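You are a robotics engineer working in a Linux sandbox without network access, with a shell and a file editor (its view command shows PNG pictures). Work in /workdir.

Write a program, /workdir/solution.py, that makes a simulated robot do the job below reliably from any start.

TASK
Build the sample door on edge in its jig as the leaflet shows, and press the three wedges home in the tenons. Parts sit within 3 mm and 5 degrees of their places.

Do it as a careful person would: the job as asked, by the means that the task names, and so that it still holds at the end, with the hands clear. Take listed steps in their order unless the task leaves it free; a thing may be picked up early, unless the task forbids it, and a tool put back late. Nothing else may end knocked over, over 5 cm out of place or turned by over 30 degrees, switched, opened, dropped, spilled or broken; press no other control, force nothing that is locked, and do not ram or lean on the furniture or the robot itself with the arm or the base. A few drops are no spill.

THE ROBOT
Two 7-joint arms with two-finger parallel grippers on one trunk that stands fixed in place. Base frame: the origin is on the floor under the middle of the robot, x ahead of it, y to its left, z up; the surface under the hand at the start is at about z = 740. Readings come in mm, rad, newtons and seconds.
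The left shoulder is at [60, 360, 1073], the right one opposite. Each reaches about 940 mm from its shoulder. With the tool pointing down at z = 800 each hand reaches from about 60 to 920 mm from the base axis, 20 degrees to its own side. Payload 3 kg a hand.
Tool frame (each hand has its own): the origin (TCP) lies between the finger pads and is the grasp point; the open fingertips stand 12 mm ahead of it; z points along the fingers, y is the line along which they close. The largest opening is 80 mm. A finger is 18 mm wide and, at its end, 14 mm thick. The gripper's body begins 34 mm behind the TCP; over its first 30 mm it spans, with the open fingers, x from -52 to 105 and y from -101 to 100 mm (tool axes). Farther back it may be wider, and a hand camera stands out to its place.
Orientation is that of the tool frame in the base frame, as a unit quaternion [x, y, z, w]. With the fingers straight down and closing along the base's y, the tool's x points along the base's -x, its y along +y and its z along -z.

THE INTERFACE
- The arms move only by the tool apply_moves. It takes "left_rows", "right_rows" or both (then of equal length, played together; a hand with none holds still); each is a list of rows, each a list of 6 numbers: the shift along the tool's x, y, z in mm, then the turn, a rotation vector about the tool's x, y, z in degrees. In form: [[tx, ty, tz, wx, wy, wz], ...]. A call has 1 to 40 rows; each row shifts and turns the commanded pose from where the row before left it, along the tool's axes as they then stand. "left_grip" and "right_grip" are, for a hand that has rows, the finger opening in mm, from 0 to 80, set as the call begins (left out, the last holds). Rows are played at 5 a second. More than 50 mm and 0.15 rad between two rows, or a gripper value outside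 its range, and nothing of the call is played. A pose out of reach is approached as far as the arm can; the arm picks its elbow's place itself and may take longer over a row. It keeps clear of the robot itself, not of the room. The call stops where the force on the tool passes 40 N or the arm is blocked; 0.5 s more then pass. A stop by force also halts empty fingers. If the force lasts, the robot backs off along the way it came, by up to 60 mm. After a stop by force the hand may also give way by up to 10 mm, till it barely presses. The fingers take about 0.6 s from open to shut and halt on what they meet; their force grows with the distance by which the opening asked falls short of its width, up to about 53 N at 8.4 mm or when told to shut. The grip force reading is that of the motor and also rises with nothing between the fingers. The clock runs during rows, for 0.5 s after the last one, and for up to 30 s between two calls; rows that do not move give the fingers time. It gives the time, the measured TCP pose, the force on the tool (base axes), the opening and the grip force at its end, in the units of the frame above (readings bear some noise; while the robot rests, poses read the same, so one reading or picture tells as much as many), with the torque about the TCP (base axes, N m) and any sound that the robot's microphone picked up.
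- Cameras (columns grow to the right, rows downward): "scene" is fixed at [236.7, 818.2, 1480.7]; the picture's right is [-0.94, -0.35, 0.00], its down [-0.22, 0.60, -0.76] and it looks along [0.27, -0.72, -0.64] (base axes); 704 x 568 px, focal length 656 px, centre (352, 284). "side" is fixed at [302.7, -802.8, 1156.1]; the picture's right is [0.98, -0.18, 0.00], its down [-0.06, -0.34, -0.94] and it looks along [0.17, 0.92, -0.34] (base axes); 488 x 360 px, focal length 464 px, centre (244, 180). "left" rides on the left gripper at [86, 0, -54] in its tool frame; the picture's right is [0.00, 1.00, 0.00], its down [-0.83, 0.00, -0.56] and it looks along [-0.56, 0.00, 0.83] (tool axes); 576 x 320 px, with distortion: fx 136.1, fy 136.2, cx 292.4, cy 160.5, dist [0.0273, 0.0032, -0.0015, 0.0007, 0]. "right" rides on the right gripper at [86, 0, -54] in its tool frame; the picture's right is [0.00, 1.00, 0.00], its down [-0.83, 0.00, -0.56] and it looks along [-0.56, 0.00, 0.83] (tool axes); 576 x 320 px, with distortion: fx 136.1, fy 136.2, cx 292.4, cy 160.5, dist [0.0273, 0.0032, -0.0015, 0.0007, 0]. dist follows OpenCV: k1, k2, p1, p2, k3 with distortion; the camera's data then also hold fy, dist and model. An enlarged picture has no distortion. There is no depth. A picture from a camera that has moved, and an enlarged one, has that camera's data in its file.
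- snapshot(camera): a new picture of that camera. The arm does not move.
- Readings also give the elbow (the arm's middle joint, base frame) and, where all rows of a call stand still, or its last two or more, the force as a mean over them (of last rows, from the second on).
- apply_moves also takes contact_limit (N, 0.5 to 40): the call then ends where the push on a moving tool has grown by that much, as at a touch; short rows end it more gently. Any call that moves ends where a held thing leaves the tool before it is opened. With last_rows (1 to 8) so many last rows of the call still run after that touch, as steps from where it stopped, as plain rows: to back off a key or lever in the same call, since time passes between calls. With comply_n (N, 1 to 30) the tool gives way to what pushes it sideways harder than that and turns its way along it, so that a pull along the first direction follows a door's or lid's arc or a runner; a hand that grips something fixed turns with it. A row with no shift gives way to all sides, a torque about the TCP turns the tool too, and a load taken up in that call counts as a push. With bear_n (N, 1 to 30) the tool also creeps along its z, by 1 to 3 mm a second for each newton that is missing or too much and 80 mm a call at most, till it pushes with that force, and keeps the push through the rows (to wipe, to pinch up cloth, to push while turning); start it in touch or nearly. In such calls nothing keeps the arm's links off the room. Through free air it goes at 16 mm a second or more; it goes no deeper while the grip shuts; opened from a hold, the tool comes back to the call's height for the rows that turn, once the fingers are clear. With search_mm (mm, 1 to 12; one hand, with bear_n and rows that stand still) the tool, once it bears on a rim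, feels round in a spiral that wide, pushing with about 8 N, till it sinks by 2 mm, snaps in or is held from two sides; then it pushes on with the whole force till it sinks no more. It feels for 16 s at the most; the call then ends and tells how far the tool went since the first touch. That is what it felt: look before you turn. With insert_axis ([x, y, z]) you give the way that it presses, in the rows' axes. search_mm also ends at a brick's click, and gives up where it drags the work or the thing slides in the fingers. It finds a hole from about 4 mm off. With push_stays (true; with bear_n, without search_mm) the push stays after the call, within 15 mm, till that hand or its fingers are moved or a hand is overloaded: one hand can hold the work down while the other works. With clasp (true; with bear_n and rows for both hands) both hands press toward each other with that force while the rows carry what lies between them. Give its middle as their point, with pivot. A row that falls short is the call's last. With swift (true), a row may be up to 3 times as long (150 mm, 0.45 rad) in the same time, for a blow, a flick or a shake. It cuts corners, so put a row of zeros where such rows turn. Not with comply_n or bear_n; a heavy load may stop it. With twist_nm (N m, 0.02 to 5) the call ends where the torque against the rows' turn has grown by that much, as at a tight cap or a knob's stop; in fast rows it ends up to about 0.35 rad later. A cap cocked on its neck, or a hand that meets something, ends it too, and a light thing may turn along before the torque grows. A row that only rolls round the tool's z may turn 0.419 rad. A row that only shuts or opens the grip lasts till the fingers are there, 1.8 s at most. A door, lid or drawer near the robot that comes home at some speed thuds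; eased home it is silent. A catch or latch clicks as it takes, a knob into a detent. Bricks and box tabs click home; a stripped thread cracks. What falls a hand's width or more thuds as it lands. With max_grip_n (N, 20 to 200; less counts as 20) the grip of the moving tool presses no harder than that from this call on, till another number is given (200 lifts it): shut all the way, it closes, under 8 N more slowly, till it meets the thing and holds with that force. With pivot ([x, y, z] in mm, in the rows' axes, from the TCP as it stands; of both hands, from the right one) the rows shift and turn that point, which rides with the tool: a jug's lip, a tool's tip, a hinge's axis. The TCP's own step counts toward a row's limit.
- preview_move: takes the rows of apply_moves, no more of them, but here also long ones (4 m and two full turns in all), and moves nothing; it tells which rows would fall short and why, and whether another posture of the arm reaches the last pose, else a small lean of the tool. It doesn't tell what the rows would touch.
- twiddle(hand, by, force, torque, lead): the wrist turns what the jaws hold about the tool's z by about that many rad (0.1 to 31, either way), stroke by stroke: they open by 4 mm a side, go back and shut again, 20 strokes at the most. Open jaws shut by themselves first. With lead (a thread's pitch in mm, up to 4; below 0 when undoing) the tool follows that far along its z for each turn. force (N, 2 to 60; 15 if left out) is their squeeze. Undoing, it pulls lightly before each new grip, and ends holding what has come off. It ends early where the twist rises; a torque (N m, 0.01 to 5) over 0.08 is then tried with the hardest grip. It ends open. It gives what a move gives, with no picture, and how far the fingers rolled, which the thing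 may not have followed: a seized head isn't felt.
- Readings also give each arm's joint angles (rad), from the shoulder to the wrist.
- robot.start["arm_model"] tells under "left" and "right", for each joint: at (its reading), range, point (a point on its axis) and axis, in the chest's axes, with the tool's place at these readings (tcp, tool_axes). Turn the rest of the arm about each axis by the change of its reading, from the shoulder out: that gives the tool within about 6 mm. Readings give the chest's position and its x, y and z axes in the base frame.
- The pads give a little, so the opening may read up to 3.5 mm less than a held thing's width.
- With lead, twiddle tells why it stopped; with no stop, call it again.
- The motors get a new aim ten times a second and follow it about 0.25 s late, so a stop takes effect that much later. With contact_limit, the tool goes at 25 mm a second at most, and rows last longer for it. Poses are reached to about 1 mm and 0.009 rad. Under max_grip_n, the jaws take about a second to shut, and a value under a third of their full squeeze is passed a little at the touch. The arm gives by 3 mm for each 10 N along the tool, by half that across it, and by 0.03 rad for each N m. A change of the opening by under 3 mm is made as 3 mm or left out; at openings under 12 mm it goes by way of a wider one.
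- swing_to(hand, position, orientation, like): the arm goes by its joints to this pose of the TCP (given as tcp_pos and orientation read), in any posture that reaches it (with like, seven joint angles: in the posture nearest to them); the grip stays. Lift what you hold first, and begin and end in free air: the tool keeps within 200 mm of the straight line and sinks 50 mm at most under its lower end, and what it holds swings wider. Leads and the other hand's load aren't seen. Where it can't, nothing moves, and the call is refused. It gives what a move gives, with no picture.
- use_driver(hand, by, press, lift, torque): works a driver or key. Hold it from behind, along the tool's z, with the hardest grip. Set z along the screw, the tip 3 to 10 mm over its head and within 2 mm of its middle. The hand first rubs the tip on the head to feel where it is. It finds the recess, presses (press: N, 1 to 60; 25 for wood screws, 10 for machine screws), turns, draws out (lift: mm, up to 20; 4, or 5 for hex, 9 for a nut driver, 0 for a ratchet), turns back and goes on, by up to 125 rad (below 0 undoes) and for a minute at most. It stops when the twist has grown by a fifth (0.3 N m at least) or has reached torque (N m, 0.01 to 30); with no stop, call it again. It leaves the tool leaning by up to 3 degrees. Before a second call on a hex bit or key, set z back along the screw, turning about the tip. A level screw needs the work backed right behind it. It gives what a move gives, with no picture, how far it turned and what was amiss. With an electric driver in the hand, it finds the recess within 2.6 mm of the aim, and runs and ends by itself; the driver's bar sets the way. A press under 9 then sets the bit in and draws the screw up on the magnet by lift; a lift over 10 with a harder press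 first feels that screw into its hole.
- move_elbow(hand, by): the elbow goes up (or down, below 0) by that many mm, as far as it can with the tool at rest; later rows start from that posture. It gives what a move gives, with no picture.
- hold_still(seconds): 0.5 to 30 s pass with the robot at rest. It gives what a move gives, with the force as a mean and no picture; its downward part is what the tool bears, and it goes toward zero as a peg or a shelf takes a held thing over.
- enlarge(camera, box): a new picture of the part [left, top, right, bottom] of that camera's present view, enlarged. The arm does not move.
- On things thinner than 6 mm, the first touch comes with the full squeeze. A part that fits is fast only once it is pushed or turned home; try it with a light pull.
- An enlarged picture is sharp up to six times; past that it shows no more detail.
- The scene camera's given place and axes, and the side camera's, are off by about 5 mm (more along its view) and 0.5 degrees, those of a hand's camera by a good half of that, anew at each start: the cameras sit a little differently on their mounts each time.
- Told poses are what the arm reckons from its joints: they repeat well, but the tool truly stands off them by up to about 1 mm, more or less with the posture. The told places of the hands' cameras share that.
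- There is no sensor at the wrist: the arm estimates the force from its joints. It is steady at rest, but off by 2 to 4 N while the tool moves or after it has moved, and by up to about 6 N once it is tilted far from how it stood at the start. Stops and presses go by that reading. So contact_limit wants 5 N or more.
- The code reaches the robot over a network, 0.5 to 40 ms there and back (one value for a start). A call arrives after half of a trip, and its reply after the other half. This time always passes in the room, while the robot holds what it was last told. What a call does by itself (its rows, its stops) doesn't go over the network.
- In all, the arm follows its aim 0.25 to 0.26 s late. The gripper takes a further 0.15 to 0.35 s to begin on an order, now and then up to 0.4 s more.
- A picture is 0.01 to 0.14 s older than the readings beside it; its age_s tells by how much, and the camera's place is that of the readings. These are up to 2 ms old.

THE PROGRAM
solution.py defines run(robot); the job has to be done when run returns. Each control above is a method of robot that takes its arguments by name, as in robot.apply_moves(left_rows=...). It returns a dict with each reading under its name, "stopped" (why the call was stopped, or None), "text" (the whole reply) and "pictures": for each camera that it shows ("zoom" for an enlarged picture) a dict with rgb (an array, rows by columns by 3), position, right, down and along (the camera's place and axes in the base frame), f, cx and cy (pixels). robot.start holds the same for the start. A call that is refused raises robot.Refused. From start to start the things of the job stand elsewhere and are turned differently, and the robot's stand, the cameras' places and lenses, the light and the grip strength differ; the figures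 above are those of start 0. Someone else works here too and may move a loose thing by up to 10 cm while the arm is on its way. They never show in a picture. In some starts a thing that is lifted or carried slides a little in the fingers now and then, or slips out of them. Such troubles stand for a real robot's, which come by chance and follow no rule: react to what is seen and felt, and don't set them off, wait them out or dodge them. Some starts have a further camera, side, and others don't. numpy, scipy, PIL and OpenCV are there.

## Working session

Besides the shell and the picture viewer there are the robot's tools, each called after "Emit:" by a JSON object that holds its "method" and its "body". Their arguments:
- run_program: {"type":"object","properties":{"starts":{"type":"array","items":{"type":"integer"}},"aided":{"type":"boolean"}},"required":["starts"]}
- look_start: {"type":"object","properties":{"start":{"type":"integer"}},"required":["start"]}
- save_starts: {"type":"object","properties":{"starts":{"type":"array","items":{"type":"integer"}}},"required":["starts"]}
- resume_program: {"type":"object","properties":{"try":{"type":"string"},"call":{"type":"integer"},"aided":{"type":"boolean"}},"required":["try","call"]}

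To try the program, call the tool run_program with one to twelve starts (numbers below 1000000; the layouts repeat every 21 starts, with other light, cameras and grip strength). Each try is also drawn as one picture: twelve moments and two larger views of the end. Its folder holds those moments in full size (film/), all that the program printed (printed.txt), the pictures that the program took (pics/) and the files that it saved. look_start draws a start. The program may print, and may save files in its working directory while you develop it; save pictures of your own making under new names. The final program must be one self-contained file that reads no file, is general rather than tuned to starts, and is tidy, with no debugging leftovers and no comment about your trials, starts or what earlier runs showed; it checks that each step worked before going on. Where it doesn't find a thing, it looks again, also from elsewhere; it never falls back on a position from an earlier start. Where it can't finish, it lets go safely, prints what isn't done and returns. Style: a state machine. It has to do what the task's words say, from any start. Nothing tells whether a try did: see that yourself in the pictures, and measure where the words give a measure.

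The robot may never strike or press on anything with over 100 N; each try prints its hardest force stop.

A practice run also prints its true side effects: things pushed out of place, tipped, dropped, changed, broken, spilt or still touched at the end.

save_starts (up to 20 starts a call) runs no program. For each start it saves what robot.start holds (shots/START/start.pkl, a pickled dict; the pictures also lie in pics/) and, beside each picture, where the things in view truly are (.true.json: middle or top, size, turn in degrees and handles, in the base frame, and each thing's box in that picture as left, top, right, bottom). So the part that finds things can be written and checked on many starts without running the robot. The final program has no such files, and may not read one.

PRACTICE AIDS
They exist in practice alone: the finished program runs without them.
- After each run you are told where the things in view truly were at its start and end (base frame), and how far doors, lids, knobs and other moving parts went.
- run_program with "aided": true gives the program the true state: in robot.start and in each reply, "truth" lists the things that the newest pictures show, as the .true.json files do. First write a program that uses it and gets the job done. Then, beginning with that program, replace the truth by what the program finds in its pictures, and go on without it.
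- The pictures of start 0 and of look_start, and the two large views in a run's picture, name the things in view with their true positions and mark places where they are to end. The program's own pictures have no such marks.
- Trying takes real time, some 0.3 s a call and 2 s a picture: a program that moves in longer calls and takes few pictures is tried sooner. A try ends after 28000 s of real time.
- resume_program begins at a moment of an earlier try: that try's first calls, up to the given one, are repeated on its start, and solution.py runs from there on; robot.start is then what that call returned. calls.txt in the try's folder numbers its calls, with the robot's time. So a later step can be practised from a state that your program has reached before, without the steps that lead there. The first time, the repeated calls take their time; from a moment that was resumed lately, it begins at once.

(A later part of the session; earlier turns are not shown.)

```bash
cd /workdir && cat src/80_door.py; cat dev/hook.py
```

```text
# ---------------------------------------------------------------- fitting the parts into the door

STILE_TOP = JIG_FLOOR + 2 * STILE_HALF
TENON_TOP = STILE_TOP - SHOULDER_LOW + RAIL_HALF
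DOOR_TOP = STILE_TOP - SHOULDER_LOW + SHOULDER_HIGH + 2 * STILE_HALF

# A part goes in tilted, so that one long edge of it dips under the rim, and is slid against the far
# wall before it is set upright.  Height of the rim over the bench, half width at that edge, tilt
# (degrees), where the edge starts and ends across the door, how deep it dips.
ENTRIES = {"hinge stile": (26.0, 11.0, 8.0, -2.5, 1.2, 3.3), "rail": (STILE_TOP, 4.5, 15.0, -2.3, 2.0, 2.5),
           "board": (TENON_TOP, 4.5, 0.0, 0.0, 0.0, 2.0), "lock stile": (TENON_TOP, SLOT, 20.0, 3.5, -2.0, 2.2),
           "wedge": (DOOR_TOP, 4.3, 15.0, -0.6, 1.6, 1.6)}


class Seat:
    """A place in the door, in the jig's frame, and the thing that sits there."""

    def __init__(self, name, x, z, base=None, turned=False):
        self.name, self.base = name, base
        self.fill(None)
        self.place, self.spin = shift(x, 0, z), turn(Z, 180 * turned)
        self.entry = ENTRIES.get(name) or ENTRIES[family(name)]
        self.bottom = SHAPES[name].low[2]
        self.depth = self.entry[0] - z - self.bottom
        self.play = 0.7 if name == "hinge stile" else 1.3      # step along the door between attempts

    def fill(self, thing):
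        self.thing, self.snapped, self.checks, self.settled = thing, False, 0, False

    def takes(self, thing):
        return thing.name == self.name if thing.sure else family(thing.name) == family(self.name)

    def pose(self, jig, across=0.0, height=0.0, tilt=0.0):
        """The seated pose, or one that is shifted and tilted about the leading edge."""
        door = self.base.thing.pose @ inverse(self.base.place) if self.base and self.base.thing else jig
        edge = shift(0, self.entry[1], self.bottom)
        return door @ self.place @ shift(0, across, height) @ edge @ turn(X, -tilt) @ inverse(edge) @ self.spin

    def rise(self, jig, pose):
        """How far the higher end of a thing in that pose is above its place."""
        ends = np.outer((-1, 1), SHAPES[self.name].high * X)
        return (moved(pose, ends) - moved(self.pose(jig), ends))[:, 2].max()

    def hover(self, jig):
        """Over the rim; a stile waits to one side, where it does not hide the door from the camera."""
        return self.pose(jig, 30 if family(self.name) == "stile" else self.entry[3], self.depth + 12, self.entry[2])

    def way_in(self, jig):
        _, _, tilt, start, end, dip = self.entry
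        steps = [(start, -12, tilt), (start, -4, tilt), (start, dip, tilt), (start, dip, tilt)]
        if tilt:
            steps += [((start + end) / 2, dip, tilt), (end, dip, tilt), (end, dip + 0.4, tilt)]
            steps += [(end, dip + 0.4 + 2 * t, tilt * (1 - t)) for t in np.linspace(0, 1, 7)[1:]]
            steps += [(end, dip + 3.5, 0), (0, dip + 3.5, 0)]
        poses = [self.pose(jig, across, self.depth - depth, angle) for across, depth, angle in steps]
        return self.end_first(poses) if self.name == "hinge stile" else poses

    def end_first(self, poses):
        """The way in with one end dipping first and sliding against its wall, for a pocket that has no lead-in."""
        end = shift(SHAPES[self.name].high[0], 0, self.bottom)
        stages = [(0, -2.5, 1.3), (1, -2.5, 1.3), (2, -2.5, 1.3), (2, -2.5, 1.3), (2, 1.6, 1.3), (2, 1.6, 1.3), (2, 1.6, 0.6)]
        stages += [(k, 1.6 if k < 4 else 0.5, 0) for k in range(2, len(poses))]
        return [poses[k] @ shift(along) @ end @ turn(Y, pitch) @ inverse(end) for k, along, pitch in stages]


def leaflet_steps():
    """The seats, step by step as the leaflet shows them."""
    hinge = Seat("hinge stile", 0, JIG_FLOOR + STILE_HALF)
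    lock, rail = Seat("lock stile", 0, DOOR_TOP - STILE_HALF, hinge), STILE_TOP - SHOULDER_LOW
    rails = [Seat("end rail", -PITCH, rail, hinge), Seat("lock rail", 0, rail, hinge),
             Seat("end rail", PITCH, rail, hinge, True)]
    boards = [[Seat(colour + " board", x, STILE_TOP - GROOVE + BOARD_HALF * (2 * row + 1), hinge)
               for x in (PITCH / 2, -PITCH / 2)] for row, colour in enumerate(("red", "white", "red"))]
    wedges = [Seat("wedge", x, TENON_TOP - FORK_DEPTH + WEDGE_HALF, lock) for x in (0, PITCH, -PITCH)]
    return [[hinge], rails, *boards, [lock], wedges]


class Fitter(Hands):
    def __init__(self, robot):
        super().__init__(robot)
        self.steps = leaflet_steps()
        self.seats = [seat for step in self.steps for seat in step]

    @property
    def jig(self):
        return self.thing("jig").pose

    def built(self):
        return [seat.thing for seat in self.seats if seat.thing]

    def seat_costs(self, arm, seat, holds, widths):
        """For tool poses in the part's frame: the cost of fitting it so, which way round, and the height to let go at."""
        obstacles, symmetries = self.room_for(arm), SHAPES[seat.name].symmetries
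        costs, drops = np.full((2, len(symmetries), len(holds)), np.inf)
        board = family(seat.name) == "board"
        heights, needed = ([135, 110, *range(84, -1, -6)], 3.0) if board else ([24, 12, 0], 0.3)
        for k, symmetry in enumerate(symmetries):
            tools = seat.pose(self.jig) @ symmetry @ holds
            left = np.flatnonzero((tools[:, 2, 2] < -0.45) & (tools[:, 2, 3] > seat.pose(self.jig)[2, 3] - 4)
                                  & ((widths < 20) | (not board)))
            if not len(left):
                continue
            hand, room = hand_boxes(widths[left] + 8), np.full(len(tools), -1.0)
            free = np.min([least_gaps(moved_boxes(pose @ symmetry @ holds[left], hand), obstacles, 5)
                           for pose in (seat.hover(self.jig), seat.way_in(self.jig)[2])], axis=0) > 0.5
            for height in [h for h in heights if h < seat.depth]:
                gaps = least_gaps(moved_boxes(raised(tools[left[free]], height), hand[free]), obstacles, 5)
                free[free] = gaps > needed
                drops[k, left[free]], room[left[free]] = height, gaps[gaps > needed]
            cost = (3 * (1 + tools[:, 2, 2]) + 3 * np.abs(tools[:, :3, 1] @ self.jig[:3, 0]) + drops[k] / 25
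                    + np.maximum(4 - room, 0) / 4)
            cost[drops[k] > (85 if board else 0)] = np.inf
            costs[k] = arm.reach_costs(raised(tools, np.minimum(drops[k], 100)), cost, obstacles)
        best, each = costs.argmin(0), np.arange(len(holds))
        return costs[best, each], best, drops[best, each]

    def seat_grasps(self, arm, name, seats):
        """The square grasps that let the arm fit the part into one of the seats, with all their costs."""
        grasps = grasps_of(name)
        costs = grasps.costs + np.min([self.seat_costs(arm, seat, grasps.holds, grasps.widths)[0] for seat in seats], axis=0)
        if family(name) == "rail":
            costs += 1.5 * (grasps.widths > 10)
        return grasps[np.isfinite(costs)], costs[np.isfinite(costs)]

    def line_up(self, arm, seat):
        """Look at the held part and the door together.  Returns the arm's error there."""
        references, kind = [self.thing("jig"), *self.built()], family(seat.name)
        rim = moved(seat.pose(self.jig), (0, 0, seat.depth + seat.bottom))
        views = self.close_look(arm, [arm.held, *references], rim, 150 if kind == "stile" else 100, 0.25, 4)
        error = self.arm_error(views, references)
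        if kind == "rail":
            views += self.close_look(arm, [arm.held], arm.tool[:3, 3], 50, 0.3, 1)
        self.measure_grip(arm, views)
        note(f"line_up {seat.name} {seat.place[0, 3]} {arm.name} error {to_twist(inverse(arm.tool) @ error @ arm.tool) * [1, 1, 1, 57, 57, 57]}", views=views, things=references)
        return error

    def snap_heard(self):
        return "snap" in self.sounds or "click" in self.sounds

    def enter(self, seat, thing):
        """Take the thing to be in its seat until a look shows otherwise."""
        seat.fill(thing)
        seat.snapped, thing.pose, thing.loose = self.snap_heard(), seat.pose(self.jig), False

    def sink(self, arm, seat, goal, drop):
        """Lower the part that has entered its seat, and press a wedge.  True if it goes deep enough."""
        self.straight(arm, raised(goal, 0 if drop else -6), 5, contact_limit=18)
        note(f"  lowered drop {drop} at {to_twist(inverse(goal) @ arm.tool) * [1, 1, 1, 57, 57, 57]} force {arm.force}")
        short = arm.tool[2, 3] - goal[2, 3]
        if seat.name != "wedge":
            return short < 6
        if short < 10 and not self.snap_heard():
            self.follow(arm, [arm.tool] * 10, bear_n=30, insert_axis=(-arm.tool[2, :3]).tolist())
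            note(f"  pressed at {to_twist(inverse(goal) @ arm.tool) * [1, 1, 1, 57, 57, 57]} force {arm.force}")
        return short < 10 or self.snap_heard()

    def insert(self, arm, seat):
        """Bring the held part into its seat and let it go.  False if the hold does not allow that."""
        thing, self.sounds = arm.held, ""
        self.park(self.other(arm))
        for attempt, along in enumerate((0.0, 0.0, 0.0, 1.0, -1.0, 2.0, -2.0)):
            costs, which, drops = self.seat_costs(arm, seat, inverse(arm.grip)[None], np.array([arm.opening]))
            if not np.isfinite(costs[0]):
                return False
            symmetry, hover = thing.shape.symmetries[which[0]], seat.hover(self.jig)
            if attempt == 0 or apart(thing.pose, hover @ symmetry)[1] > 45:
                self.travel(arm, raised(hover, 35) @ symmetry @ inverse(arm.grip))
            self.straight(arm, hover @ symmetry @ inverse(arm.grip))
            before = arm.grip
            error = offset(self.line_up(arm, seat), self.jig[:3, 0] * along * seat.play)
            if max(apart(before, arm.grip)) > 4:
                continue
            hold = symmetry @ inverse(arm.grip)
            way = [error @ pose @ hold for pose in seat.way_in(self.jig)]
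            stopped = self.follow(arm, between(arm.tool, way[0], 12, 3) + way[1:])
            note(f"  entered {attempt} {stopped} at {to_twist(inverse(way[-1] @ inverse(hold) @ inverse(symmetry)) @ arm.tool @ inverse(hold) @ inverse(symmetry)) * [1, 1, 1, 57, 57, 57]} force {arm.force}")
            if not stopped and self.sink(arm, seat, error @ seat.pose(self.jig, 0, drops[0]) @ hold, drops[0]):
                self.enter(seat, thing)
                self.let_go(arm)
                return True
            if self.straight(arm, raised(arm.tool, way[0][2, 3] - arm.tool[2, 3]), 6):
                raise Trouble(f"the {thing.name} is stuck")
        thing.sure = thing.shape.colour != "wood"
        raise Trouble(f"the {thing.name} does not go in")

    def press_down(self, seat, pose):
        """Push the seat's thing, which is in that pose, down with the shut fingertips; a stile at its higher end."""
        shape, self.sounds = seat.thing.shape, ""
        spots = moved(pose, [(x, 0, shape.high[2]) for x in ((-95, 95) if family(seat.name) == "stile" else (0,))])
        tools = np.array([frame(self.jig[:3, :3], spots[spots[:, 2].argmax()]) @ turn(Z, yaw) @ DOWN @ turn(Y, tilt)
                          @ shift(9 * np.sign(tilt), 0, -12) for yaw in range(0, 360, 90) for tilt in (0, -15, 15)])
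        options = []
        for arm in self.arms:
            room = self.room_for(arm, [seat.thing])
            costs = np.where(arm.gaps(raised(tools, -4), room, 0) > 1.5, 40 * (1 + tools[:, 2, 2]), np.inf)
            options += [(cost, arm, tool, room) for cost, tool in zip(arm.reach_costs(tools, costs, room), tools)]
        cost, arm, tool, room = min(options, key=first)
        if np.isfinite(cost):
            above = raised(tool, self.jig[2, 3] + max(TENON_TOP + 55, tool[2, 3] - self.jig[2, 3] + 25) - tool[2, 3])
            way = np.array(between(raised(tool, 6), raised(tool, -seat.rise(self.jig, pose) - 14), 1.5, 1))
            self.park(self.other(arm))
            self.set_grip(arm, 0)
            self.travel(arm, above)
            if not self.straight(arm, way[0], 10):
                self.follow(arm, way[arm.gaps(way, room) > 0.5], contact_limit=36 if seat.name == "wedge" else 20)
            note(f"  press {seat.name} {arm.name} at {to_twist(inverse(tool) @ arm.tool) * [1, 1, 1, 57, 57, 57]} force {arm.force}")
            seat.snapped |= self.snap_heard()
            self.straight(arm, above, 12)

    def inspect(self, views, seat):
        """Whether the seat's thing is there (None if it is hidden), and its pose.  A new one may sit high."""
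        thing, nominal, others = seat.thing, seat.pose(self.jig), self.all_but(seat.thing)
        value, pose, needed = 1.0, nominal, 0.42 if thing.shape.colour == "wood" else 0.3
        if not seat.settled:
            fits = [look_for(views, thing, [raised(nominal, height)], others, SEATED)
                    for height in np.arange(0, seat.depth, 4)]
            value, pose = max(fits, key=lambda pair: pair[0] - min(apart(pair[1], nominal)[0], 8) / 150)
            pose = pose if value > needed else nominal
        share, count = coloured_share(views, Thing(thing.name, thing.shape, pose), others)
        note(f"{'check' if seat.settled and share > 0.7 else 'seen'} {seat.name} {seat.place[0, 3]} q {value:.2f} colour {share:.2f} {count} off {to_twist(inverse(nominal) @ pose) * [1, 1, 1, 57, 57, 57]}")
        return None if count < 5 else bool(share > 0.45 and value > needed), pose

    def view_door(self, arm, seat):
        """Pictures of the door's face from the robot's side that show the thing in this seat."""
        things = [self.thing("jig"), *self.built()]
        wanted = moved(seat.pose(self.jig), seat.thing.shape.lattice(0))
        middle = (wanted.mean(0) + np.mean([thing.pose[:3, 3] for thing in things], axis=0)) / 2
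        eyes = [(middle + self.jig[:3, :3] @ (x * arm.side, y, z), abs(x) / 40 + abs(y - z - 10) / 70)
                for x in (0, 50, 110) for y, z in ((240, 160), (210, 200), (170, 240), (120, 280))]
        if not self.aim(arm, middle, eyes, wanted):
            return []
        views = self.close_look(arm, things, middle, 230, 0.45, 4)
        fit(views, things[:2], station_priors(views), self.things, (3.0, 1.2))
        note("view_door", views=views, things=things)
        return views
import sys,os,time,pickle,traceback,copy
sys.path.insert(0,'/workdir'); sys.dont_write_bytecode=True
import numpy as np,cv2
np.set_printoptions(precision=2,suppress=True,linewidth=200)
import core
LOG=open('log.txt','w'); T0=time.time(); NOW=[0,0]; PICS=[0]
os.makedirs('ov',exist_ok=True); os.makedirs('st',exist_ok=True)
STOP=[None]; SPY=[None]
class Halt(BaseException): pass
def draw(views,things):
    ims=[]
    for v in views:
        im=v.rgb.copy()
        for th in things:
            t=core.Track(v,th,things,1.0)
            if t.count:
                uv=v.project(core.moved(th.pose,t.points))[0]
                for p,q in zip(uv,t.support()):
                    x,y=np.rint(p).astype(int); im[max(y-1,0):y+1,max(x-1,0):x+1]=(0,255,255) if q>.4 else (255,0,255)
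        ims.append(im)
    if not ims: return
    w=max(i.shape[1] for i in ims);h=max(i.shape[0] for i in ims)
    ims=[np.pad(i,((0,h-i.shape[0]),(0,w-i.shape[1]),(0,0))) for i in ims]
    if len(ims)>1 and len(ims)%2: ims.append(ims[0]*0)
    im=np.vstack([np.hstack(ims[i:i+2]) for i in range(0,len(ims),2)])
    PICS[0]+=1; cv2.imwrite(f'ov/{PICS[0]:03d}.jpg',im[...,::-1],[1,90]); return f'ov/{PICS[0]:03d}'
QUIET=open('quiet.txt','w')
def note(text,views=None,things=(),job=None,quiet=False,trouble=None):
    if trouble is not None and not isinstance(trouble,core.Trouble): text+='\n'+traceback.format_exc()
    if quiet: return print(NOW[1],text,file=QUIET,flush=True)
    if views: text+=' #'+str(draw(views,things))
    print(f'[{NOW[1]} {NOW[0]:.0f}s r{time.time()-T0:.0f} c{time.process_time():.0f}]',text,file=LOG,flush=True)
    if text.startswith('view_door') and SPY[0].truth:
        print('      truth:','; '.join(f"{t['name']} {t['centre']} z {t['foot_top_z']} yaw {t['yaw']} tilt {t['tilt']}" for t in SPY[0].truth if abs(t['centre'][0]-things[0].pose[0,3])<15 and abs(t['centre'][1]-things[0].pose[1,3])<170).replace('.0',''),file=LOG,flush=True)
    if job is not None:
        r=job.robot; job.robot=None
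        p=f'st/{NOW[1]:04d}.pkl'
        pickle.dump(job,open(p if not os.path.exists(p) else p[:-4]+job.state+'.pkl','wb')); job.robot=r
        if STOP[0] and STOP[0](job): raise Halt()
core.note=note
class Spy:
    def __init__(s,r): s.r=r; s.start=r.start; s.Refused=r.Refused; s.truth=r.start.get('truth'); SPY[0]=s
    def __getattr__(s,k):
        def f(**kw):
            try: rep=getattr(s.r,k)(**kw)
            except s.Refused as e:
                note(f'   > REFUSED {k} {e}'); raise
            NOW[1]+=1
            if 'time_s' in rep: NOW[0]=rep['time_s']
            if rep.get('truth'): s.truth=rep['truth']
            extra=[l for l in rep['text'].split('\n') if not l.startswith(('time_s','left_','right_','chest')) and 'joints allow' not in l]
            extra=[l for l in extra if not l.startswith('stops so far')]
            if k not in('enlarge','preview_move') and (extra or rep['stopped']): note(f"   > {k} {' '.join(extra)[:200]} |{rep.get('heard')}")
            return rep
        return f
def restore(robot,path):
    job=pickle.load(open(path,'rb')); job.robot=Spy(robot); job.sounds=''
    for k,v in dict(latest=None,searches=0,chance=np.random.default_rng(0)).items(): job.__dict__.setdefault(k,v)
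    NOW[1]=int(os.path.basename(path)[:4])
    for t in job.things: t.shape=core.SHAPES[t.name]
    for s in job.seats:
        n=core.Seat(s.name,s.place[0,3],s.place[2,3]); s.entry,s.depth,s.play=n.entry,n.depth,n.play
    return job
def go(job):
    try: job.run()
    except Halt: note('halt')
    except Exception: note(traceback.format_exc()); traceback.print_exc()
def inject(plan,seed=0):
    """dev only: drop one part of each listed family somewhere on a carry"""
    rng=np.random.default_rng(seed+int(abs(SPY[0].start['left_tcp_pos'][0])*10)); plan=[[f,int(rng.integers({'board':5,'wedge':3,'rail':5,'stile':2}[f]))] for f in plan]
    follow,travel=core.Cell.follow,core.Cell.try_travel; armed=[False]
    def try_travel(s,arm,tool):
        if arm.held:
            for p in plan:
                if p[0]==core.family(arm.held.name):
                    p[1]-=1; armed[0]|=p[1]==-1
        return travel(s,arm,tool)
    def f(s,arm,poses,**o):
        if armed[0] and arm.held and len(poses)>3:
            armed[0]=False; k=max(1,int(rng.random()**1.5*len(poses))); follow(s,arm,poses[:k]); th,arm.held=arm.held,None
            note(f'INJECT drop {th.name} at {th.pose[:3,3]}'); s.set_grip(arm,min(80,arm.opening+14)); s.set_grip(arm,0)
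            raise core.Lost(f'the {th.name} has left the fingers')
        return follow(s,arm,poses,**o)
    core.Cell.follow,core.Cell.try_travel=f,try_travel
```

```bash
cd /workdir && cat src/60_cell.py src/50_finding.py
```

```text
# ---------------------------------------------------------------- the robot in its workplace

STATIONS = ({"left": (((-230, 90, 330), (-30, 40)), ((80, 380, 310), (60, 200)), ((-200, 430, 330), (-20, 330))),
             "right": (((-20, -40, 350), (20, -20)), ((60, -300, 320), (20, -60)), ((-220, -330, 330), (-60, -200)))},
            {"left": (((90, 100, 340), (60, 0)), ((-60, 280, 330), (0, 300)), ((160, 450, 340), (150, 330))),
             "right": (((-250, -120, 330), (-80, 0)), ((110, -150, 350), (70, -60)), ((-40, -430, 330), (0, -300)))})


class Cell:
    """The robot, the things round it and the plain means to move and look among them."""

    def __init__(self, robot):
        self.robot, self.sounds, self.chance = robot, "", np.random.default_rng(0)
        self.arms = [Arm(name, robot.start) for name in ("left", "right")]
        self.bench, self.things = None, []
        self.latest = None      # the part that a hand last went for

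    def other(self, arm):
        return self.arms[arm is self.arms[0]]

    def take(self, reply):
        self.sounds += str(reply.get("heard", ""))
        for arm in self.arms:
            arm.read(reply)
            if arm.held:
                arm.held.pose = arm.tool @ arm.grip
        return reply["stopped"]

    def room(self, skip=()):
        """Boxes round the furniture and round all things but the skipped and the held ones."""
        if self.bench is None:
            return np.array([as_box(block(0, 1500, -1500, 1500, 0, BENCH_HEIGHT + 60))])
        held = [arm.held for arm in self.arms]
        return np.vstack([moved_boxes(self.bench, SURROUNDINGS)]
                         + [thing.boxes() for thing in self.things if thing not in skip and thing not in held])

    def room_for(self, arm, skip=()):
        """What the arm has to keep clear of once the other one rests."""
        other = self.other(arm)
        resting = grown(other.boxes(raised(other.rest, -50), other.rest_joints), 20)
        return np.vstack([self.room(skip), resting, arm.base_box()])

    def obstacles(self, arm, skip=()):
        other = self.other(arm)
        load = [other.held.boxes()] if other.held and other.held not in (*skip, arm.held) else []
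        return np.vstack([self.room(skip), other.boxes(), arm.base_box(), *load])

    # -- moving

    @staticmethod
    def rows(poses):
        twists = [to_twist(inverse(a) @ b) for a, b in zip(poses, poses[1:])]
        return [[*map(float, twist[:3]), *map(float, np.degrees(twist[3:]))] for twist in twists]

    def follow(self, arm, poses, **options):
        """Take the tool through the poses.  Returns why it stopped, or None."""
        rows = self.rows([arm.tool, *poses])
        for k in range(0, len(rows), 40):
            stopped = self.take(self.robot.apply_moves(**{arm.name + "_rows": rows[k:k + 40]}, **options))
            for holder in self.arms:
                if holder.held and (holder.opening < 3 or holder is arm and "left the tool" in str(stopped)):
                    thing, holder.held = holder.held, None
                    raise Lost(f"the {thing.name} has left the fingers")
            if stopped:
                return stopped
        return None

    def straight(self, arm, tool, step=20.0, **options):
        return self.follow(arm, between(arm.tool, tool, step, step / 4), **options)

    def set_grip(self, arm, opening, **options):
        return self.follow(arm, [arm.tool], **{arm.name + "_grip": float(opening)}, **options)

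    def way_to(self, arm, tool, joints):
        """Poses that lead round all obstacles to the tool pose and that the arm says it can follow, or None."""
        for path in itertools.islice(arm.routes(joints, self.obstacles(arm), tool is arm.rest), 8):
            poses = [arm.tool]
            for pose, following in zip(path, path[1:]):
                distance, angle = apart(poses[-1], following)
                if distance > (30 if arm.held else 42) or angle > 7.5 or len(poses) == 1:
                    poses += between(poses[-1], pose, 45, 8)
            poses += between(poses[-1], tool, 15, 4)
            rows = self.rows([poses[i] for i in np.linspace(0, len(poses) - 1, min(len(poses), 41)).astype(int)])
            text = self.robot.preview_move(**{arm.name + "_rows": rows})["text"]
            if "every row is in reach" in text:
                return poses[1:]
            note(f"preview {arm.name} {len(poses)} {text[:250]}")
        return None

    def try_travel(self, arm, tool):
        """Go to a pose in free air, sending the other arm away if need be.  False if the hand does not get there."""
        joints, strain = arm.postures(tool)
        if not np.isfinite(strain[0]):
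            return False
        poses, other = self.way_to(arm, tool, joints[0]), self.other(arm)
        if (poses is None and tool is not arm.rest and not other.held
                and next(arm.routes(joints[0], self.room_for(arm)), None) is not None):
            poses = self.way_to(arm, tool, joints[0]) if self.park(other) else None
        if poses is None:
            note(f"no way for {arm.name}")
            return False
        stopped = self.follow(arm, poses)
        if stopped:
            raise Trouble(f"the {arm.name} hand was stopped on its way: {stopped}")
        distance, angle = apart(arm.tool, tool)
        note(f"travel {arm.name} left {distance:.1f} {angle:.1f} joints {arm.joints} planned {joints[0]}", quiet=distance < 8 and angle < 3)
        if distance > 8 or angle > 3:
            return False
        sunk = -np.diff(arm.forward([joints[0], arm.joints])[1][:, 3, 2])[0]
        if sunk > 20:
            self.take(self.robot.move_elbow(hand=arm.name, by=float(sunk)))
            note(f"elbow {arm.name} up {sunk:.0f} joints {arm.joints} planned {joints[0]}", quiet=True)
        if distance > 1.5 or angle > 0.6:
            self.straight(arm, tool)
        return True

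    def travel(self, arm, tool):
        if not self.try_travel(arm, tool):
            raise Trouble(f"the {arm.name} hand does not get to its next place")

    def park(self, arm):
        """Send an arm to its resting place.  False if it is there already."""
        if apart(arm.tool, arm.rest)[0] < 10:
            return False
        if not self.try_travel(arm, arm.rest):
            self.try_travel(self.other(arm), self.other(arm).rest)
            self.travel(arm, arm.rest)
        return True

    # -- looking

    def shoot(self, arm, points, fineness, most=4):
        """Enlarged pictures that cover the points at about that many mm a pixel."""
        camera = arm.camera
        local = moved(inverse(arm.tool @ arm.mount @ camera.pose), points)
        pixels = camera.pixels(local)
        inside = (local[:, 2] > 25) & (pixels > 0).all(1) & (pixels < camera.size * (1, 0.9)).all(1)
        if not inside.any():
            return []
        pixels, depth = pixels[inside], np.median(local[inside, 2])
        low, high = pixels.min(0) - 4, pixels.max(0) + 4
        zoom = np.clip(depth / camera.lens[0, 0] / fineness, 1, 6)
        while True:
            counts = np.ceil((high - low) * zoom / camera.size - 0.02).astype(int)
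            cells = np.unique(((pixels - low) / (high - low) * counts).astype(int), axis=0)
            if len(cells) <= most:
                break
            zoom *= 0.93
        half = camera.size / np.clip((camera.size * counts / (high - low)).min(), 1, 6) / 2
        blockers = np.vstack([moved_boxes(arm.tool, hand_boxes(arm.opening - 1.5)), self.other(arm).boxes()])
        blockers = np.delete(blockers, [11, 12], 0)     # the camera itself and its stalk
        station, views = Posed(), []
        for cell in cells:
            middle = np.clip(low + (cell + 0.5) * (high - low) / counts, half, camera.size - half)
            box = np.rint([*(middle - half), *(middle + half)]).astype(int).tolist()
            picture = self.robot.enlarge(camera=arm.name, box=box)["pictures"]["zoom"]
            views.append(View(picture, arm.tool @ arm.mount, camera, station, blockers))
        return views

    def viewpoints(self, arm, target, eyes):
        """Tool poses with the camera at one of the eyes and the target well in its picture, and their costs."""
        turns = np.array([(turn(Z, yaw) @ turn(Y, pitch) @ turn(X, roll) @ DOWN)[:3, :3] for yaw, pitch, roll
                          in itertools.product(range(0, 360, 20), (-30, -15, 0, 15, 30), (-20, 0, 20))])
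        tools, costs = [], []
        for eye, cost in eyes:
            sight = (target - eye) @ (turns @ arm.mount[:3, :3])
            across, down = (sight[:, :2] / np.maximum(sight[:, 2:], 1)).T
            for i in np.flatnonzero((np.abs(across) < 0.7) & (down > -0.7) & (down < 0.05)):
                tools.append(frame(turns[i], eye - turns[i] @ arm.mount[:3, 3]))
                costs.append(cost + across[i] ** 2 + 2 * (down[i] + 0.3) ** 2 + 2 * (1 + turns[i, 2, 2]))
        return np.array(tools).reshape(-1, 4, 4), np.array(costs)

    def aim(self, arm, target, eyes, wanted=None):
        """Bring the camera to the best of the eyes, [(place, cost)], from which it sees the wanted points."""
        tools, costs = self.viewpoints(arm, target, eyes)
        if not len(tools):
            return False
        joints, strain = arm.postures(tools)
        costs = costs + strain + 0.25 * np.abs(joints - arm.joints).max(1)
        obstacles, hiding, ranked = self.obstacles(arm), self.other(arm).boxes(), []
        for i in np.argsort(costs)[:400]:
            if not np.isfinite(costs[i]) or len(ranked) > 2 and costs[i] > min(ranked)[0]:
                break
            if arm.gaps(tools[i], obstacles, None, arm.load(), joints[i])[0] > 22:
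                hidden = 0.0
                if wanted is not None:
                    eye = (tools[i] @ arm.mount)[:3, 3]
                    boxes = np.vstack([hiding, moved_boxes(tools[i], hand_boxes(arm.opening)[:7])])
                    hidden = np.mean(rays_into_boxes(eye, unit(wanted - eye), boxes)
                                     < np.linalg.norm(wanted - eye, axis=1) - 3)
                ranked.append((costs[i] + 4 * hidden, i))
        return any(self.try_travel(arm, tools[i]) for _, i in sorted(ranked)[:3])

    def thing(self, name):
        return next(thing for thing in self.things if thing.name == name)

    def all_but(self, thing):
        return [other for other in self.things if other is not thing]

    def area_points(self, area=WORK_AREA):
        low, high = area.min(0), area.max(0)
        return moved(self.bench, [(x, y, 15) for x in np.arange(low[0], high[0], 30)
                                  for y in np.arange(low[1], high[1], 30)])

    def first_look(self):
        """Find the bench, its fixtures and the leaflet from high above."""
        ground = np.array([(x, y, BENCH_HEIGHT) for x in range(250, 1151, 50) for y in range(-650, 651, 50)])
        for arm in self.arms:
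            self.straight(arm, raised(arm.tool, max(0, BENCH_HEIGHT + 400 - arm.tool[2, 3])), 35)
        views = []
        for x, y in ((470, 230), (560, 380), (380, 330)):
            for arm in self.arms:
                self.travel(arm, shift(x, y * arm.side, BENCH_HEIGHT + 400) @ turn(Y, -15) @ DOWN)
            for arm in self.arms:
                new = self.shoot(arm, ground, 1.8, 4)
                arm.camera.balance([view.rgb for view in new])
                views += new
            bench, match = find_bench(views)
            leaflet, leaflet_match = find_leaflet(views, bench)
            note(f"bench {match:.2f} {bench[:3, 3].round()} leaflet {leaflet_match:.2f} {leaflet[:3, 3].round()}")
            if match > 0.4 and leaflet_match > 0.7:
                self.bench = bench
                self.things = [Thing(name, SHAPES[name], bench @ pose) for name, pose in FIXTURES.items()]
                self.things.append(Thing("leaflet", SHAPES["leaflet"], leaflet))
                return views
        raise Trouble("the jig was not found")

    def survey(self, stations, radius=430.0, scatter=0.0):
        """Pictures of the work area from near each arm's stations, given as eye and target on the bench."""
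        views, area = [], self.area_points()
        for arm in [arm for arm in self.arms if arm.name in stations]:
            self.park(self.other(arm))
            for eye, target in stations[arm.name]:
                eye, target = moved(self.bench, [eye, (*target, 0)]) + self.chance.normal(0, scatter, 3) * (1, 1, 0)
                eyes = [(eye + (dx, 0, dz), (abs(dx) + dz) / 100) for dx in (0, -70, 70, -140) for dz in (0, 70)]
                if self.aim(arm, target, eyes):
                    middle = target + (eye - target) * radius / 860
                    views += self.shoot(arm, area[np.linalg.norm((area - middle)[:, :2], axis=1) < radius], radius / 430)
        return views

    def look_round(self, place, scatter):
        """Closer pictures of the bench round a place."""
        x, y, _ = moved(inverse(self.bench), place)
        eyes = [((x + dx, y + dy, 250), (x, y)) for dx, dy in ((-130, 0), (30, -120), (30, 120))]
        return self.survey({"left" if place[1] > 0 else "right": eyes}, 180.0, scatter)

    def calibrate(self, views):
        """Fit the fixtures, the leaflet and the cameras' mounts to the views."""
        priors = {thing: (thing.pose, np.array([6, 6, 2, 0.002, 0.002, 0.02])) for thing in self.things}
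        priors.update({arm.camera: (np.eye(4), MOUNT_ERROR) for arm in self.arms})
        fit(views, self.things, {**priors, **station_priors(views)}, (), (9.0, 4.0, 1.5))
        self.bench = self.thing("jig").pose @ inverse(FIXTURES["jig"])

    def close_look(self, arm, things, middle, radius, fineness=0.3, most=3):
        """Pictures of as much of the things as lies within the radius of the middle."""
        points = np.vstack([moved(thing.pose, thing.shape.points) for thing in things])
        return self.shoot(arm, points[np.linalg.norm(points - middle, axis=1) < radius], fineness, most)

    def arm_error(self, views, references):
        """Maps true poses to the poses that the arm tells where it took the views."""
        view = views[0]
        fit(views, references, {view.station: (np.eye(4), 2 * ARM_ERROR)}, self.things, (4.0, 2.0, 1.0))
        error = view.told @ view.camera.pose @ inverse(view.pose)
        view.station.pose = np.eye(4)
        return error

# ---------------------------------------------------------------- finding things

def plane_pixels(view, origin, step):
    """The homography from a level grid, columns along x and rows along y, to the picture."""
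    back = inverse(view.pose)
    local = np.column_stack([back[:3, 0] * step, back[:3, 1] * step, moved(back, origin)])
    return np.array([[view.f, 0, view.centre[0]], [0, view.f, view.centre[1]], [0, 0, 1]]) @ local


def on_plane(view, image, origin, step, size, free):
    """A one-channel image as it falls on a level grid; 0 outside the picture and beyond its free depths."""
< truncated lines 279-372 >
... return poses[0], values[0]


class Hull:
    """The room over the bench that looks like one colour from all sides and that no known thing explains."""

    def __init__(self, views, colour, bench, known):
        area = moved(bench, WORK_AREA)
        furniture = np.vstack([moved_boxes(bench, SURROUNDINGS)] + [each.boxes() for each in known if each.name == "leaflet"])
        self.views, self.low = views, area.min(0)
        self.step, height = (2.0, 70.0) if colour == SHAPES["wedge"].colour else (3.5, 180.0)
        size = np.ceil(np.r_[(area.max(0) - self.low)[:2], height] / self.step).astype(int)
        self.low[2] += self.step / 2
        self.against, has = np.zeros((2, *size[::-1]), np.uint8)
        boxes = [thing.boxes() for thing in known]
        for view in views:
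            free, state = depths(view, np.vstack([view.blockers, *boxes])), view.mask(colour) + 1
            for k in range(size[2]):
                plane = self.low + k * self.step * Z, self.step, tuple(size[:2])
                seen = on_plane(view, state, *plane, free)
                has[k] += seen == 3
                self.against[k] += seen == 1
        self.cells = np.nonzero((has >= 2) & (self.against <= (has >= 4)))
        self.points = self.low + np.column_stack(self.cells[::-1]) * self.step
        self.votes = np.zeros((len(views), len(self.points)), bool)
        for view, votes in zip(views, self.votes):
            pixels, depth = view.project(self.points)
            votes[:] = view.holds(pixels, depth) & (view.coloured(colour, pixels) == 1)
            if colour != "wood":    # small parts count against the bench's top alone, as the room has their colours
                sight = view.pose[:3, 3], unit(self.points[votes] - view.pose[:3, 3])
                votes[votes] = rays_into_boxes(*sight, furniture[:1]) < rays_into_boxes(*sight, furniture[1:])
        self.solid = np.zeros(self.against.shape, bool)
        self.fresh, self.field, self.heights = None, None, None
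        self.explain([thing for thing in known if thing.shape.colour == colour], known)

    def explain(self, things, solids):
        """Give the pixels that show these things no more say, and keep the search out of the solids."""
        for view, votes in zip(self.views, self.votes):
            if things and votes.any():
                boxes, eye = grown(np.vstack([thing.boxes() for thing in things]), 1.5), view.pose[:3, 3]
                votes[votes] = np.isinf(rays_into_boxes(eye, unit(self.points[votes] - eye), boxes))
        for box in (box for thing in solids for box in thing.boxes()):
            axes = box[6:].reshape(3, 3)
            reach = np.abs(axes) @ box[3:6]
            low, high = (np.clip((box[:3] + side * reach - self.low) / self.step + 0.5, 0, self.solid.shape[::-1])
                         .astype(int) for side in (-1, 1))
            window = tuple(slice(a, b) for a, b in zip(low[::-1], high[::-1]))
            places = self.low + np.moveaxis(np.mgrid[window][::-1], 0, -1) * self.step
            self.solid[window] |= (np.abs((places - box[:3]) @ axes) < box[3:6] - 1).all(-1)
        self.fresh = np.minimum(self.votes.sum(0), 4) / 4 * ~self.solid[self.cells]
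        field = np.zeros(self.solid.shape, np.float32)
        field[self.cells] = self.fresh
        field -= np.where(self.solid, 1, 0.4 * np.minimum(self.against, 2))
        self.field = np.pad(ndimage.gaussian_filter(field, 0.6), 1, constant_values=-0.8)
        levels = np.arange(len(field), dtype=np.uint8)[:, None, None]
        self.heights = np.pad(levels - np.maximum.accumulate(levels * self.solid), 1, mode="edge")

    def at(self, grid, points):
        cells = (points - self.low.astype(np.float32)) / self.step + 1.5
        i, j, k = np.moveaxis(np.clip(cells.astype(int), 0, np.array(grid.shape[::-1]) - 1), -1, 0)
        return grid[k, j, i]

    def afloat(self, shape, points):
        """From 0 to 1 for sets of points: how clearly nothing bears them.  Wood may lie on wood not yet found."""
        height = self.at(self.heights, points).min(-1) * self.step
        return np.clip((height - (70 if shape.colour == "wood" else 7)) / 20, 0, 1)

    def filling(self, shape, poses):
        points = posed_points(poses, shape.core)
        return self.at(self.field, points).mean(1) - self.afloat(shape, points)

    def pairs(self, shape):
        """Pairs of cells that may lie toward the two ends of the shape; each blob of the hull gets its share."""
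        chance, length = np.random.default_rng(0), (shape.high - shape.low).max()
        weights, volume = self.fresh ** 2, np.zeros(self.solid.shape, bool)
        volume[self.cells] = weights > 0
        blobs = ndimage.label(ndimage.maximum_filter(volume, 1 + int(length / 40)), np.ones((3, 3, 3)))[0][self.cells]
        borne = weights * (1 - self.afloat(shape, self.points[:, None]))
        sizes, pairs = np.bincount(blobs, borne, minlength=1), [np.zeros((0, 2, 3))]
        for blob in np.argsort(-sizes)[:min(15, (sizes > 2).sum())]:
            a, b = (chance.choice(self.points[blobs == blob], 100000, p=each[blobs == blob] / each[blobs == blob].sum())
                    for each in (borne, weights))
            span = np.linalg.norm(b - a, axis=1)
            good = (span > 0.4 * length) & (span < length) & (np.abs(b - a)[:, 2] < 0.9 * span)
            pairs.append(np.stack([a, b], 1)[good][:int(min(4 * sizes[blob] + 150, 6000, 30 * length))])
        return np.concatenate(pairs).transpose(1, 0, 2)

    def guesses(self, shape, count):
        """Up to so many different poses in which the shape fills the hull well."""
        chance, size = np.random.default_rng(0), shape.high - shape.low
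        a, b = self.pairs(shape)
        if not len(a):
            return []
        along = unit(b - a)
        side = unit(np.cross(Z, along))
        side = np.where(chance.random((len(a), 1)) < 0.5, side, np.cross(along, side))
        seeds = np.tile(np.eye(4), (len(a), 1, 1))
        seeds[:, :3, :3] = np.roll(np.stack([along, side, np.cross(along, side)], -1), size.argmax(), -1)
        seeds[:, :3, 3] = (a + b) / 2
        spread = np.r_[size / 25 + 2, np.where(size == size.max(), 0.3, 14 / size.max())]
        shell = shape.lattice(7.0)
        shell = shell[shape.outside(shell) > 6]

        def score(trials):
            spill = np.maximum(self.at(self.field, posed_points(trials, shell)), 0).mean(1)
            return self.filling(shape, trials) - 0.7 * spill

        poses, values = climb(score, seeds, spread, 40)
        found = []
        for pose, value in zip(poses, values):
            if value > max(0.05, 0.5 * values[0]) and all(apart(pose, other)[0] > 15 for other in found):
                found.append(pose)
        return found[:count]


def showing(views, thing):
    """The views that hold a good part of the thing."""
    points = moved(thing.pose, thing.shape.points[::4])
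    return [view for view in views if view.holds(*view.project(points)).mean() > 0.15]


def place_exactly(views, thing, others, reaches=(5.0, 1.5), spread=FREE):
    """Fit one thing.  Returns the support of each of its visible edge points."""
    return supports(fit(showing(views, thing), [thing], {thing: (thing.pose, spread)}, others, reaches)[0], thing)


def coloured_share(views, thing, others):
    """How much of the thing's visible surface has its colour, and from how many points that is told."""
    points, votes = moved(thing.pose, thing.shape.core), []
    for view in views:
        pixels, depth = view.project(points)
        inside, eye = view.holds(pixels, depth, 2), view.pose[:3, 3]
        if inside.any():
            rays = unit(points[inside] - eye)
            way = thing.cast(eye, rays)
            hit = np.isfinite(way)
            if hit.any():
                clear = view.unhidden(eye + rays[hit] * way[hit, None], others)
                votes += list(view.coloured(thing.shape.colour, pixels[inside][hit][clear]))
    return np.mean(votes) if votes else 0.0, len(votes)


def quality(support, doubt=15):
    """The mean support, less where there are few points to tell by."""
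    return support.sum() / (len(support) + doubt)


def look_for(views, thing, poses, others, spread=NEARLY):
    """Fit the thing's outline from each of the poses on.

    Returns how well edges and colour bear out the best fit, and its pose.
    """
    def attempt(pose):
        seen = Thing(thing.name, thing.shape.outline, pose)
        value = quality(place_exactly(views, seen, others, (6.0, 3.0, 1.2), spread), 6)
        if thing.shape.colour:
            value *= coloured_share(views, Thing(thing.name, thing.shape, seen.pose), others)[0]
        return value - apart(seen.pose, poses[0])[0] / 350, seen.pose

    return max(map(attempt, poses), key=first)


def evidence(support):
    """Edges that are there speak for a guess, missing ones against it."""
    return (support - 0.35).sum()


def variants(names, pose):
    """The things of these kinds, each way round, whose bodies have the same outline in that pose."""
    middle = shift(*SHAPES[names[0]].boxes[0, :3])
    return [Thing(name, SHAPES[name], pose @ middle @ flip @ inverse(middle))
            for name in names for flip in SHAPES[name].flips]


def pick_out(hull, names, known):
    """The best thing of one of these like-sized kinds in the hull, and how well it is borne out."""
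    shape = SHAPES[names[0]]
    long = (shape.high - shape.low).argmax()
    best = (None, 0.0)
    for guess in hull.guesses(shape, 5):
        others = [thing for thing in known if box_gaps(thing.boxes(), moved_boxes(guess, shape.boxes)).min() < 60]
        level = np.degrees(np.arctan2(guess[2, long - 1], guess[2, long - 2]))
        trials = [Thing(names[0], shape, guess @ turn(np.eye(3)[long], level + roll)) for roll in range(0, 180, 30)]
        rough = max(trials, key=lambda thing: quality(place_exactly(hull.views, thing, others, (7.0, 4.0, 2.0))))
        fits = [(thing, place_exactly(hull.views, thing, others, (3.0, 1.5))) for thing in variants(names, rough.pose)]
        thing, support = max(fits, key=lambda pair: evidence(pair[1]) * (1 + 0.08 * pair[0].pose[2, 2]))
        value = quality(support) * np.clip(0.6 + hull.filling(shape, thing.pose[None])[0], 0, 1)
        note(f"  guess {guess[:3, 3]} -> {thing.pose[:3, 3]} q {quality(support):.2f} value {value:.2f}", quiet=True)
        if value > best[1]:
            best = thing, value
        if value > 0.66:
            break
    return best


def in_fingers(views, thing, tool, others):
    """The pose of a held thing that may have slid, and how well it is borne out.

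    Its contour, and the few edges that run across the picture, tell most about a slide and count once more.
    """
    grip = inverse(tool) @ thing.pose

    def attempt(x, z, angle, spread):
        seen = Thing(thing.name, thing.shape.outline, tool @ shift(x, 0, z) @ turn(Y, angle) @ grip)
        spread = np.abs(np.kron(np.eye(2), grip[:3, :3].T)) @ spread
        tracks = fit(views, [seen], {seen: (seen.pose, spread)}, others, (4.0, 2.0, 1.0))[0]
        contour, across = np.hstack([(track.solid(-3) != track.solid(3), np.abs(track.normal[:, 1]) > 0.7)
                                     for track in tracks] + [np.zeros((2, 0), bool)])
        support = supports(tracks, seen)
        value = 0.4 * quality(support, 3) + 0.35 * quality(support[contour], 3) + 0.25 * quality(support[across], 3)
        return value - sum(apart(tool, seen.pose @ inverse(grip))) / 350, seen.pose

    best = attempt(0, 0, 0, FIRM)
    for enough, step, turns in ((1.0, 5, range(-10, 11, 5)), (0.5, 9, range(-32, 33, 8))):
        if best[0] < enough:
            slides = itertools.product(range(-2 * step, 3 * step, step), range(-step, 3 * step, step), turns)
            value, pose = max((attempt(*slide, SLID) for slide in slides), key=first)
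            best = max(best, (value - 0.015, pose), key=first)
    return best


def levelled(pose):
    """The pose with its most upright axis set exactly upright, if it nearly is."""
    axis = pose[:3, np.abs(pose[2, :3]).argmax()]
    swing = np.cross(axis * np.sign(axis[2]), Z)
    return frame(rotation(swing) @ pose[:3, :3], pose[:3, 3]) if np.linalg.norm(swing) < 0.2 else pose


def groove_darkness(views, rail, side, others):
    """How much darker than its lips the middle of one narrow side of a rail looks, as a log ratio."""
    seen = Thing("lock rail", SHAPES["lock rail"], rail.pose)
    value = quality(place_exactly(views, seen, others, (6.0, 3.0, 1.2), np.array([3, 3, 3, 0.02, 0.02, 0.02])))
    ratios = []
    for view, z in itertools.product(views, range(-62, 45, 3)):
        points = moved(seen.pose, [(18 * side, y, z) for y in (-8, 8, -3.3, 0, 3.3)])
        pixels, depth = view.project(points)
        if view.holds(pixels, depth, 2).all() and view.unhidden(points, others).all():
            light = np.log([cv2.getRectSubPix(view.rgb, (3, 3), tuple(pixel)).mean() + 3 for pixel in pixels])
            ratios.append(light[:2].min() - np.sort(light[2:])[:2].mean())
    note(f"groove side {side} q {value:.2f} n {len(ratios)} dark {np.percentile(ratios, (20, 50, 80)) if ratios else 0}", views=views, things=[seen])
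    if value < 0.3 or len(ratios) < 6:
        raise Trouble("the rail's side cannot be made out")
    return np.median(ratios)


def stile_evidence(views, stile, others):
    """How much speaks for each of the stile's variants."""
    return np.array([max(evidence(place_exactly(views, Thing(each.name, each.shape.outline, each.pose @ shift(slide)),
                                                others, (5.0, 2.5, 1.2), NEARLY)) for slide in (0, -8, 8))
                     for each in variants(STILES, stile.pose)])


def in_slots(views, poses, names, known):
    """The things of these kinds that stand in the slots of a rack."""
    trials, found = [Thing(names[0], SHAPES[names[0]], pose) for pose in poses], []
    top = trials[0].shape.core
    for trial in trials:
        points, votes = moved(trial.pose, top[top[:, 2] > 0]), {name: [] for name in names}
        for view in views:
            pixels, depth = view.project(points)
            seen = view.holds(pixels, depth)
            if seen.any():
                seen &= view.unhidden(points, [other for other in trials + known if other is not trial])
                for name in names:
                    votes[name] += list(view.coloured(SHAPES[name].colour, pixels[seen]))
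        share, name = max((sum(votes[name]) / (len(votes[name]) + 2), name) for name in names)
        note(f"slot {name} {share:.2f}")
        if share > 0.45:
            found.append(Thing(name, SHAPES[name], trial.pose))
    spread = np.array([0.7, 0.7, 0.5, 0.02, 0.01, 0.01])
    values = [quality(place_exactly(views, thing, found + known, (3.0, 1.2), spread)) for thing in found]
    note(f"slot fits {np.round(values, 2)}")
    return [thing for thing, value in zip(found, values) if value > 0.2]
```

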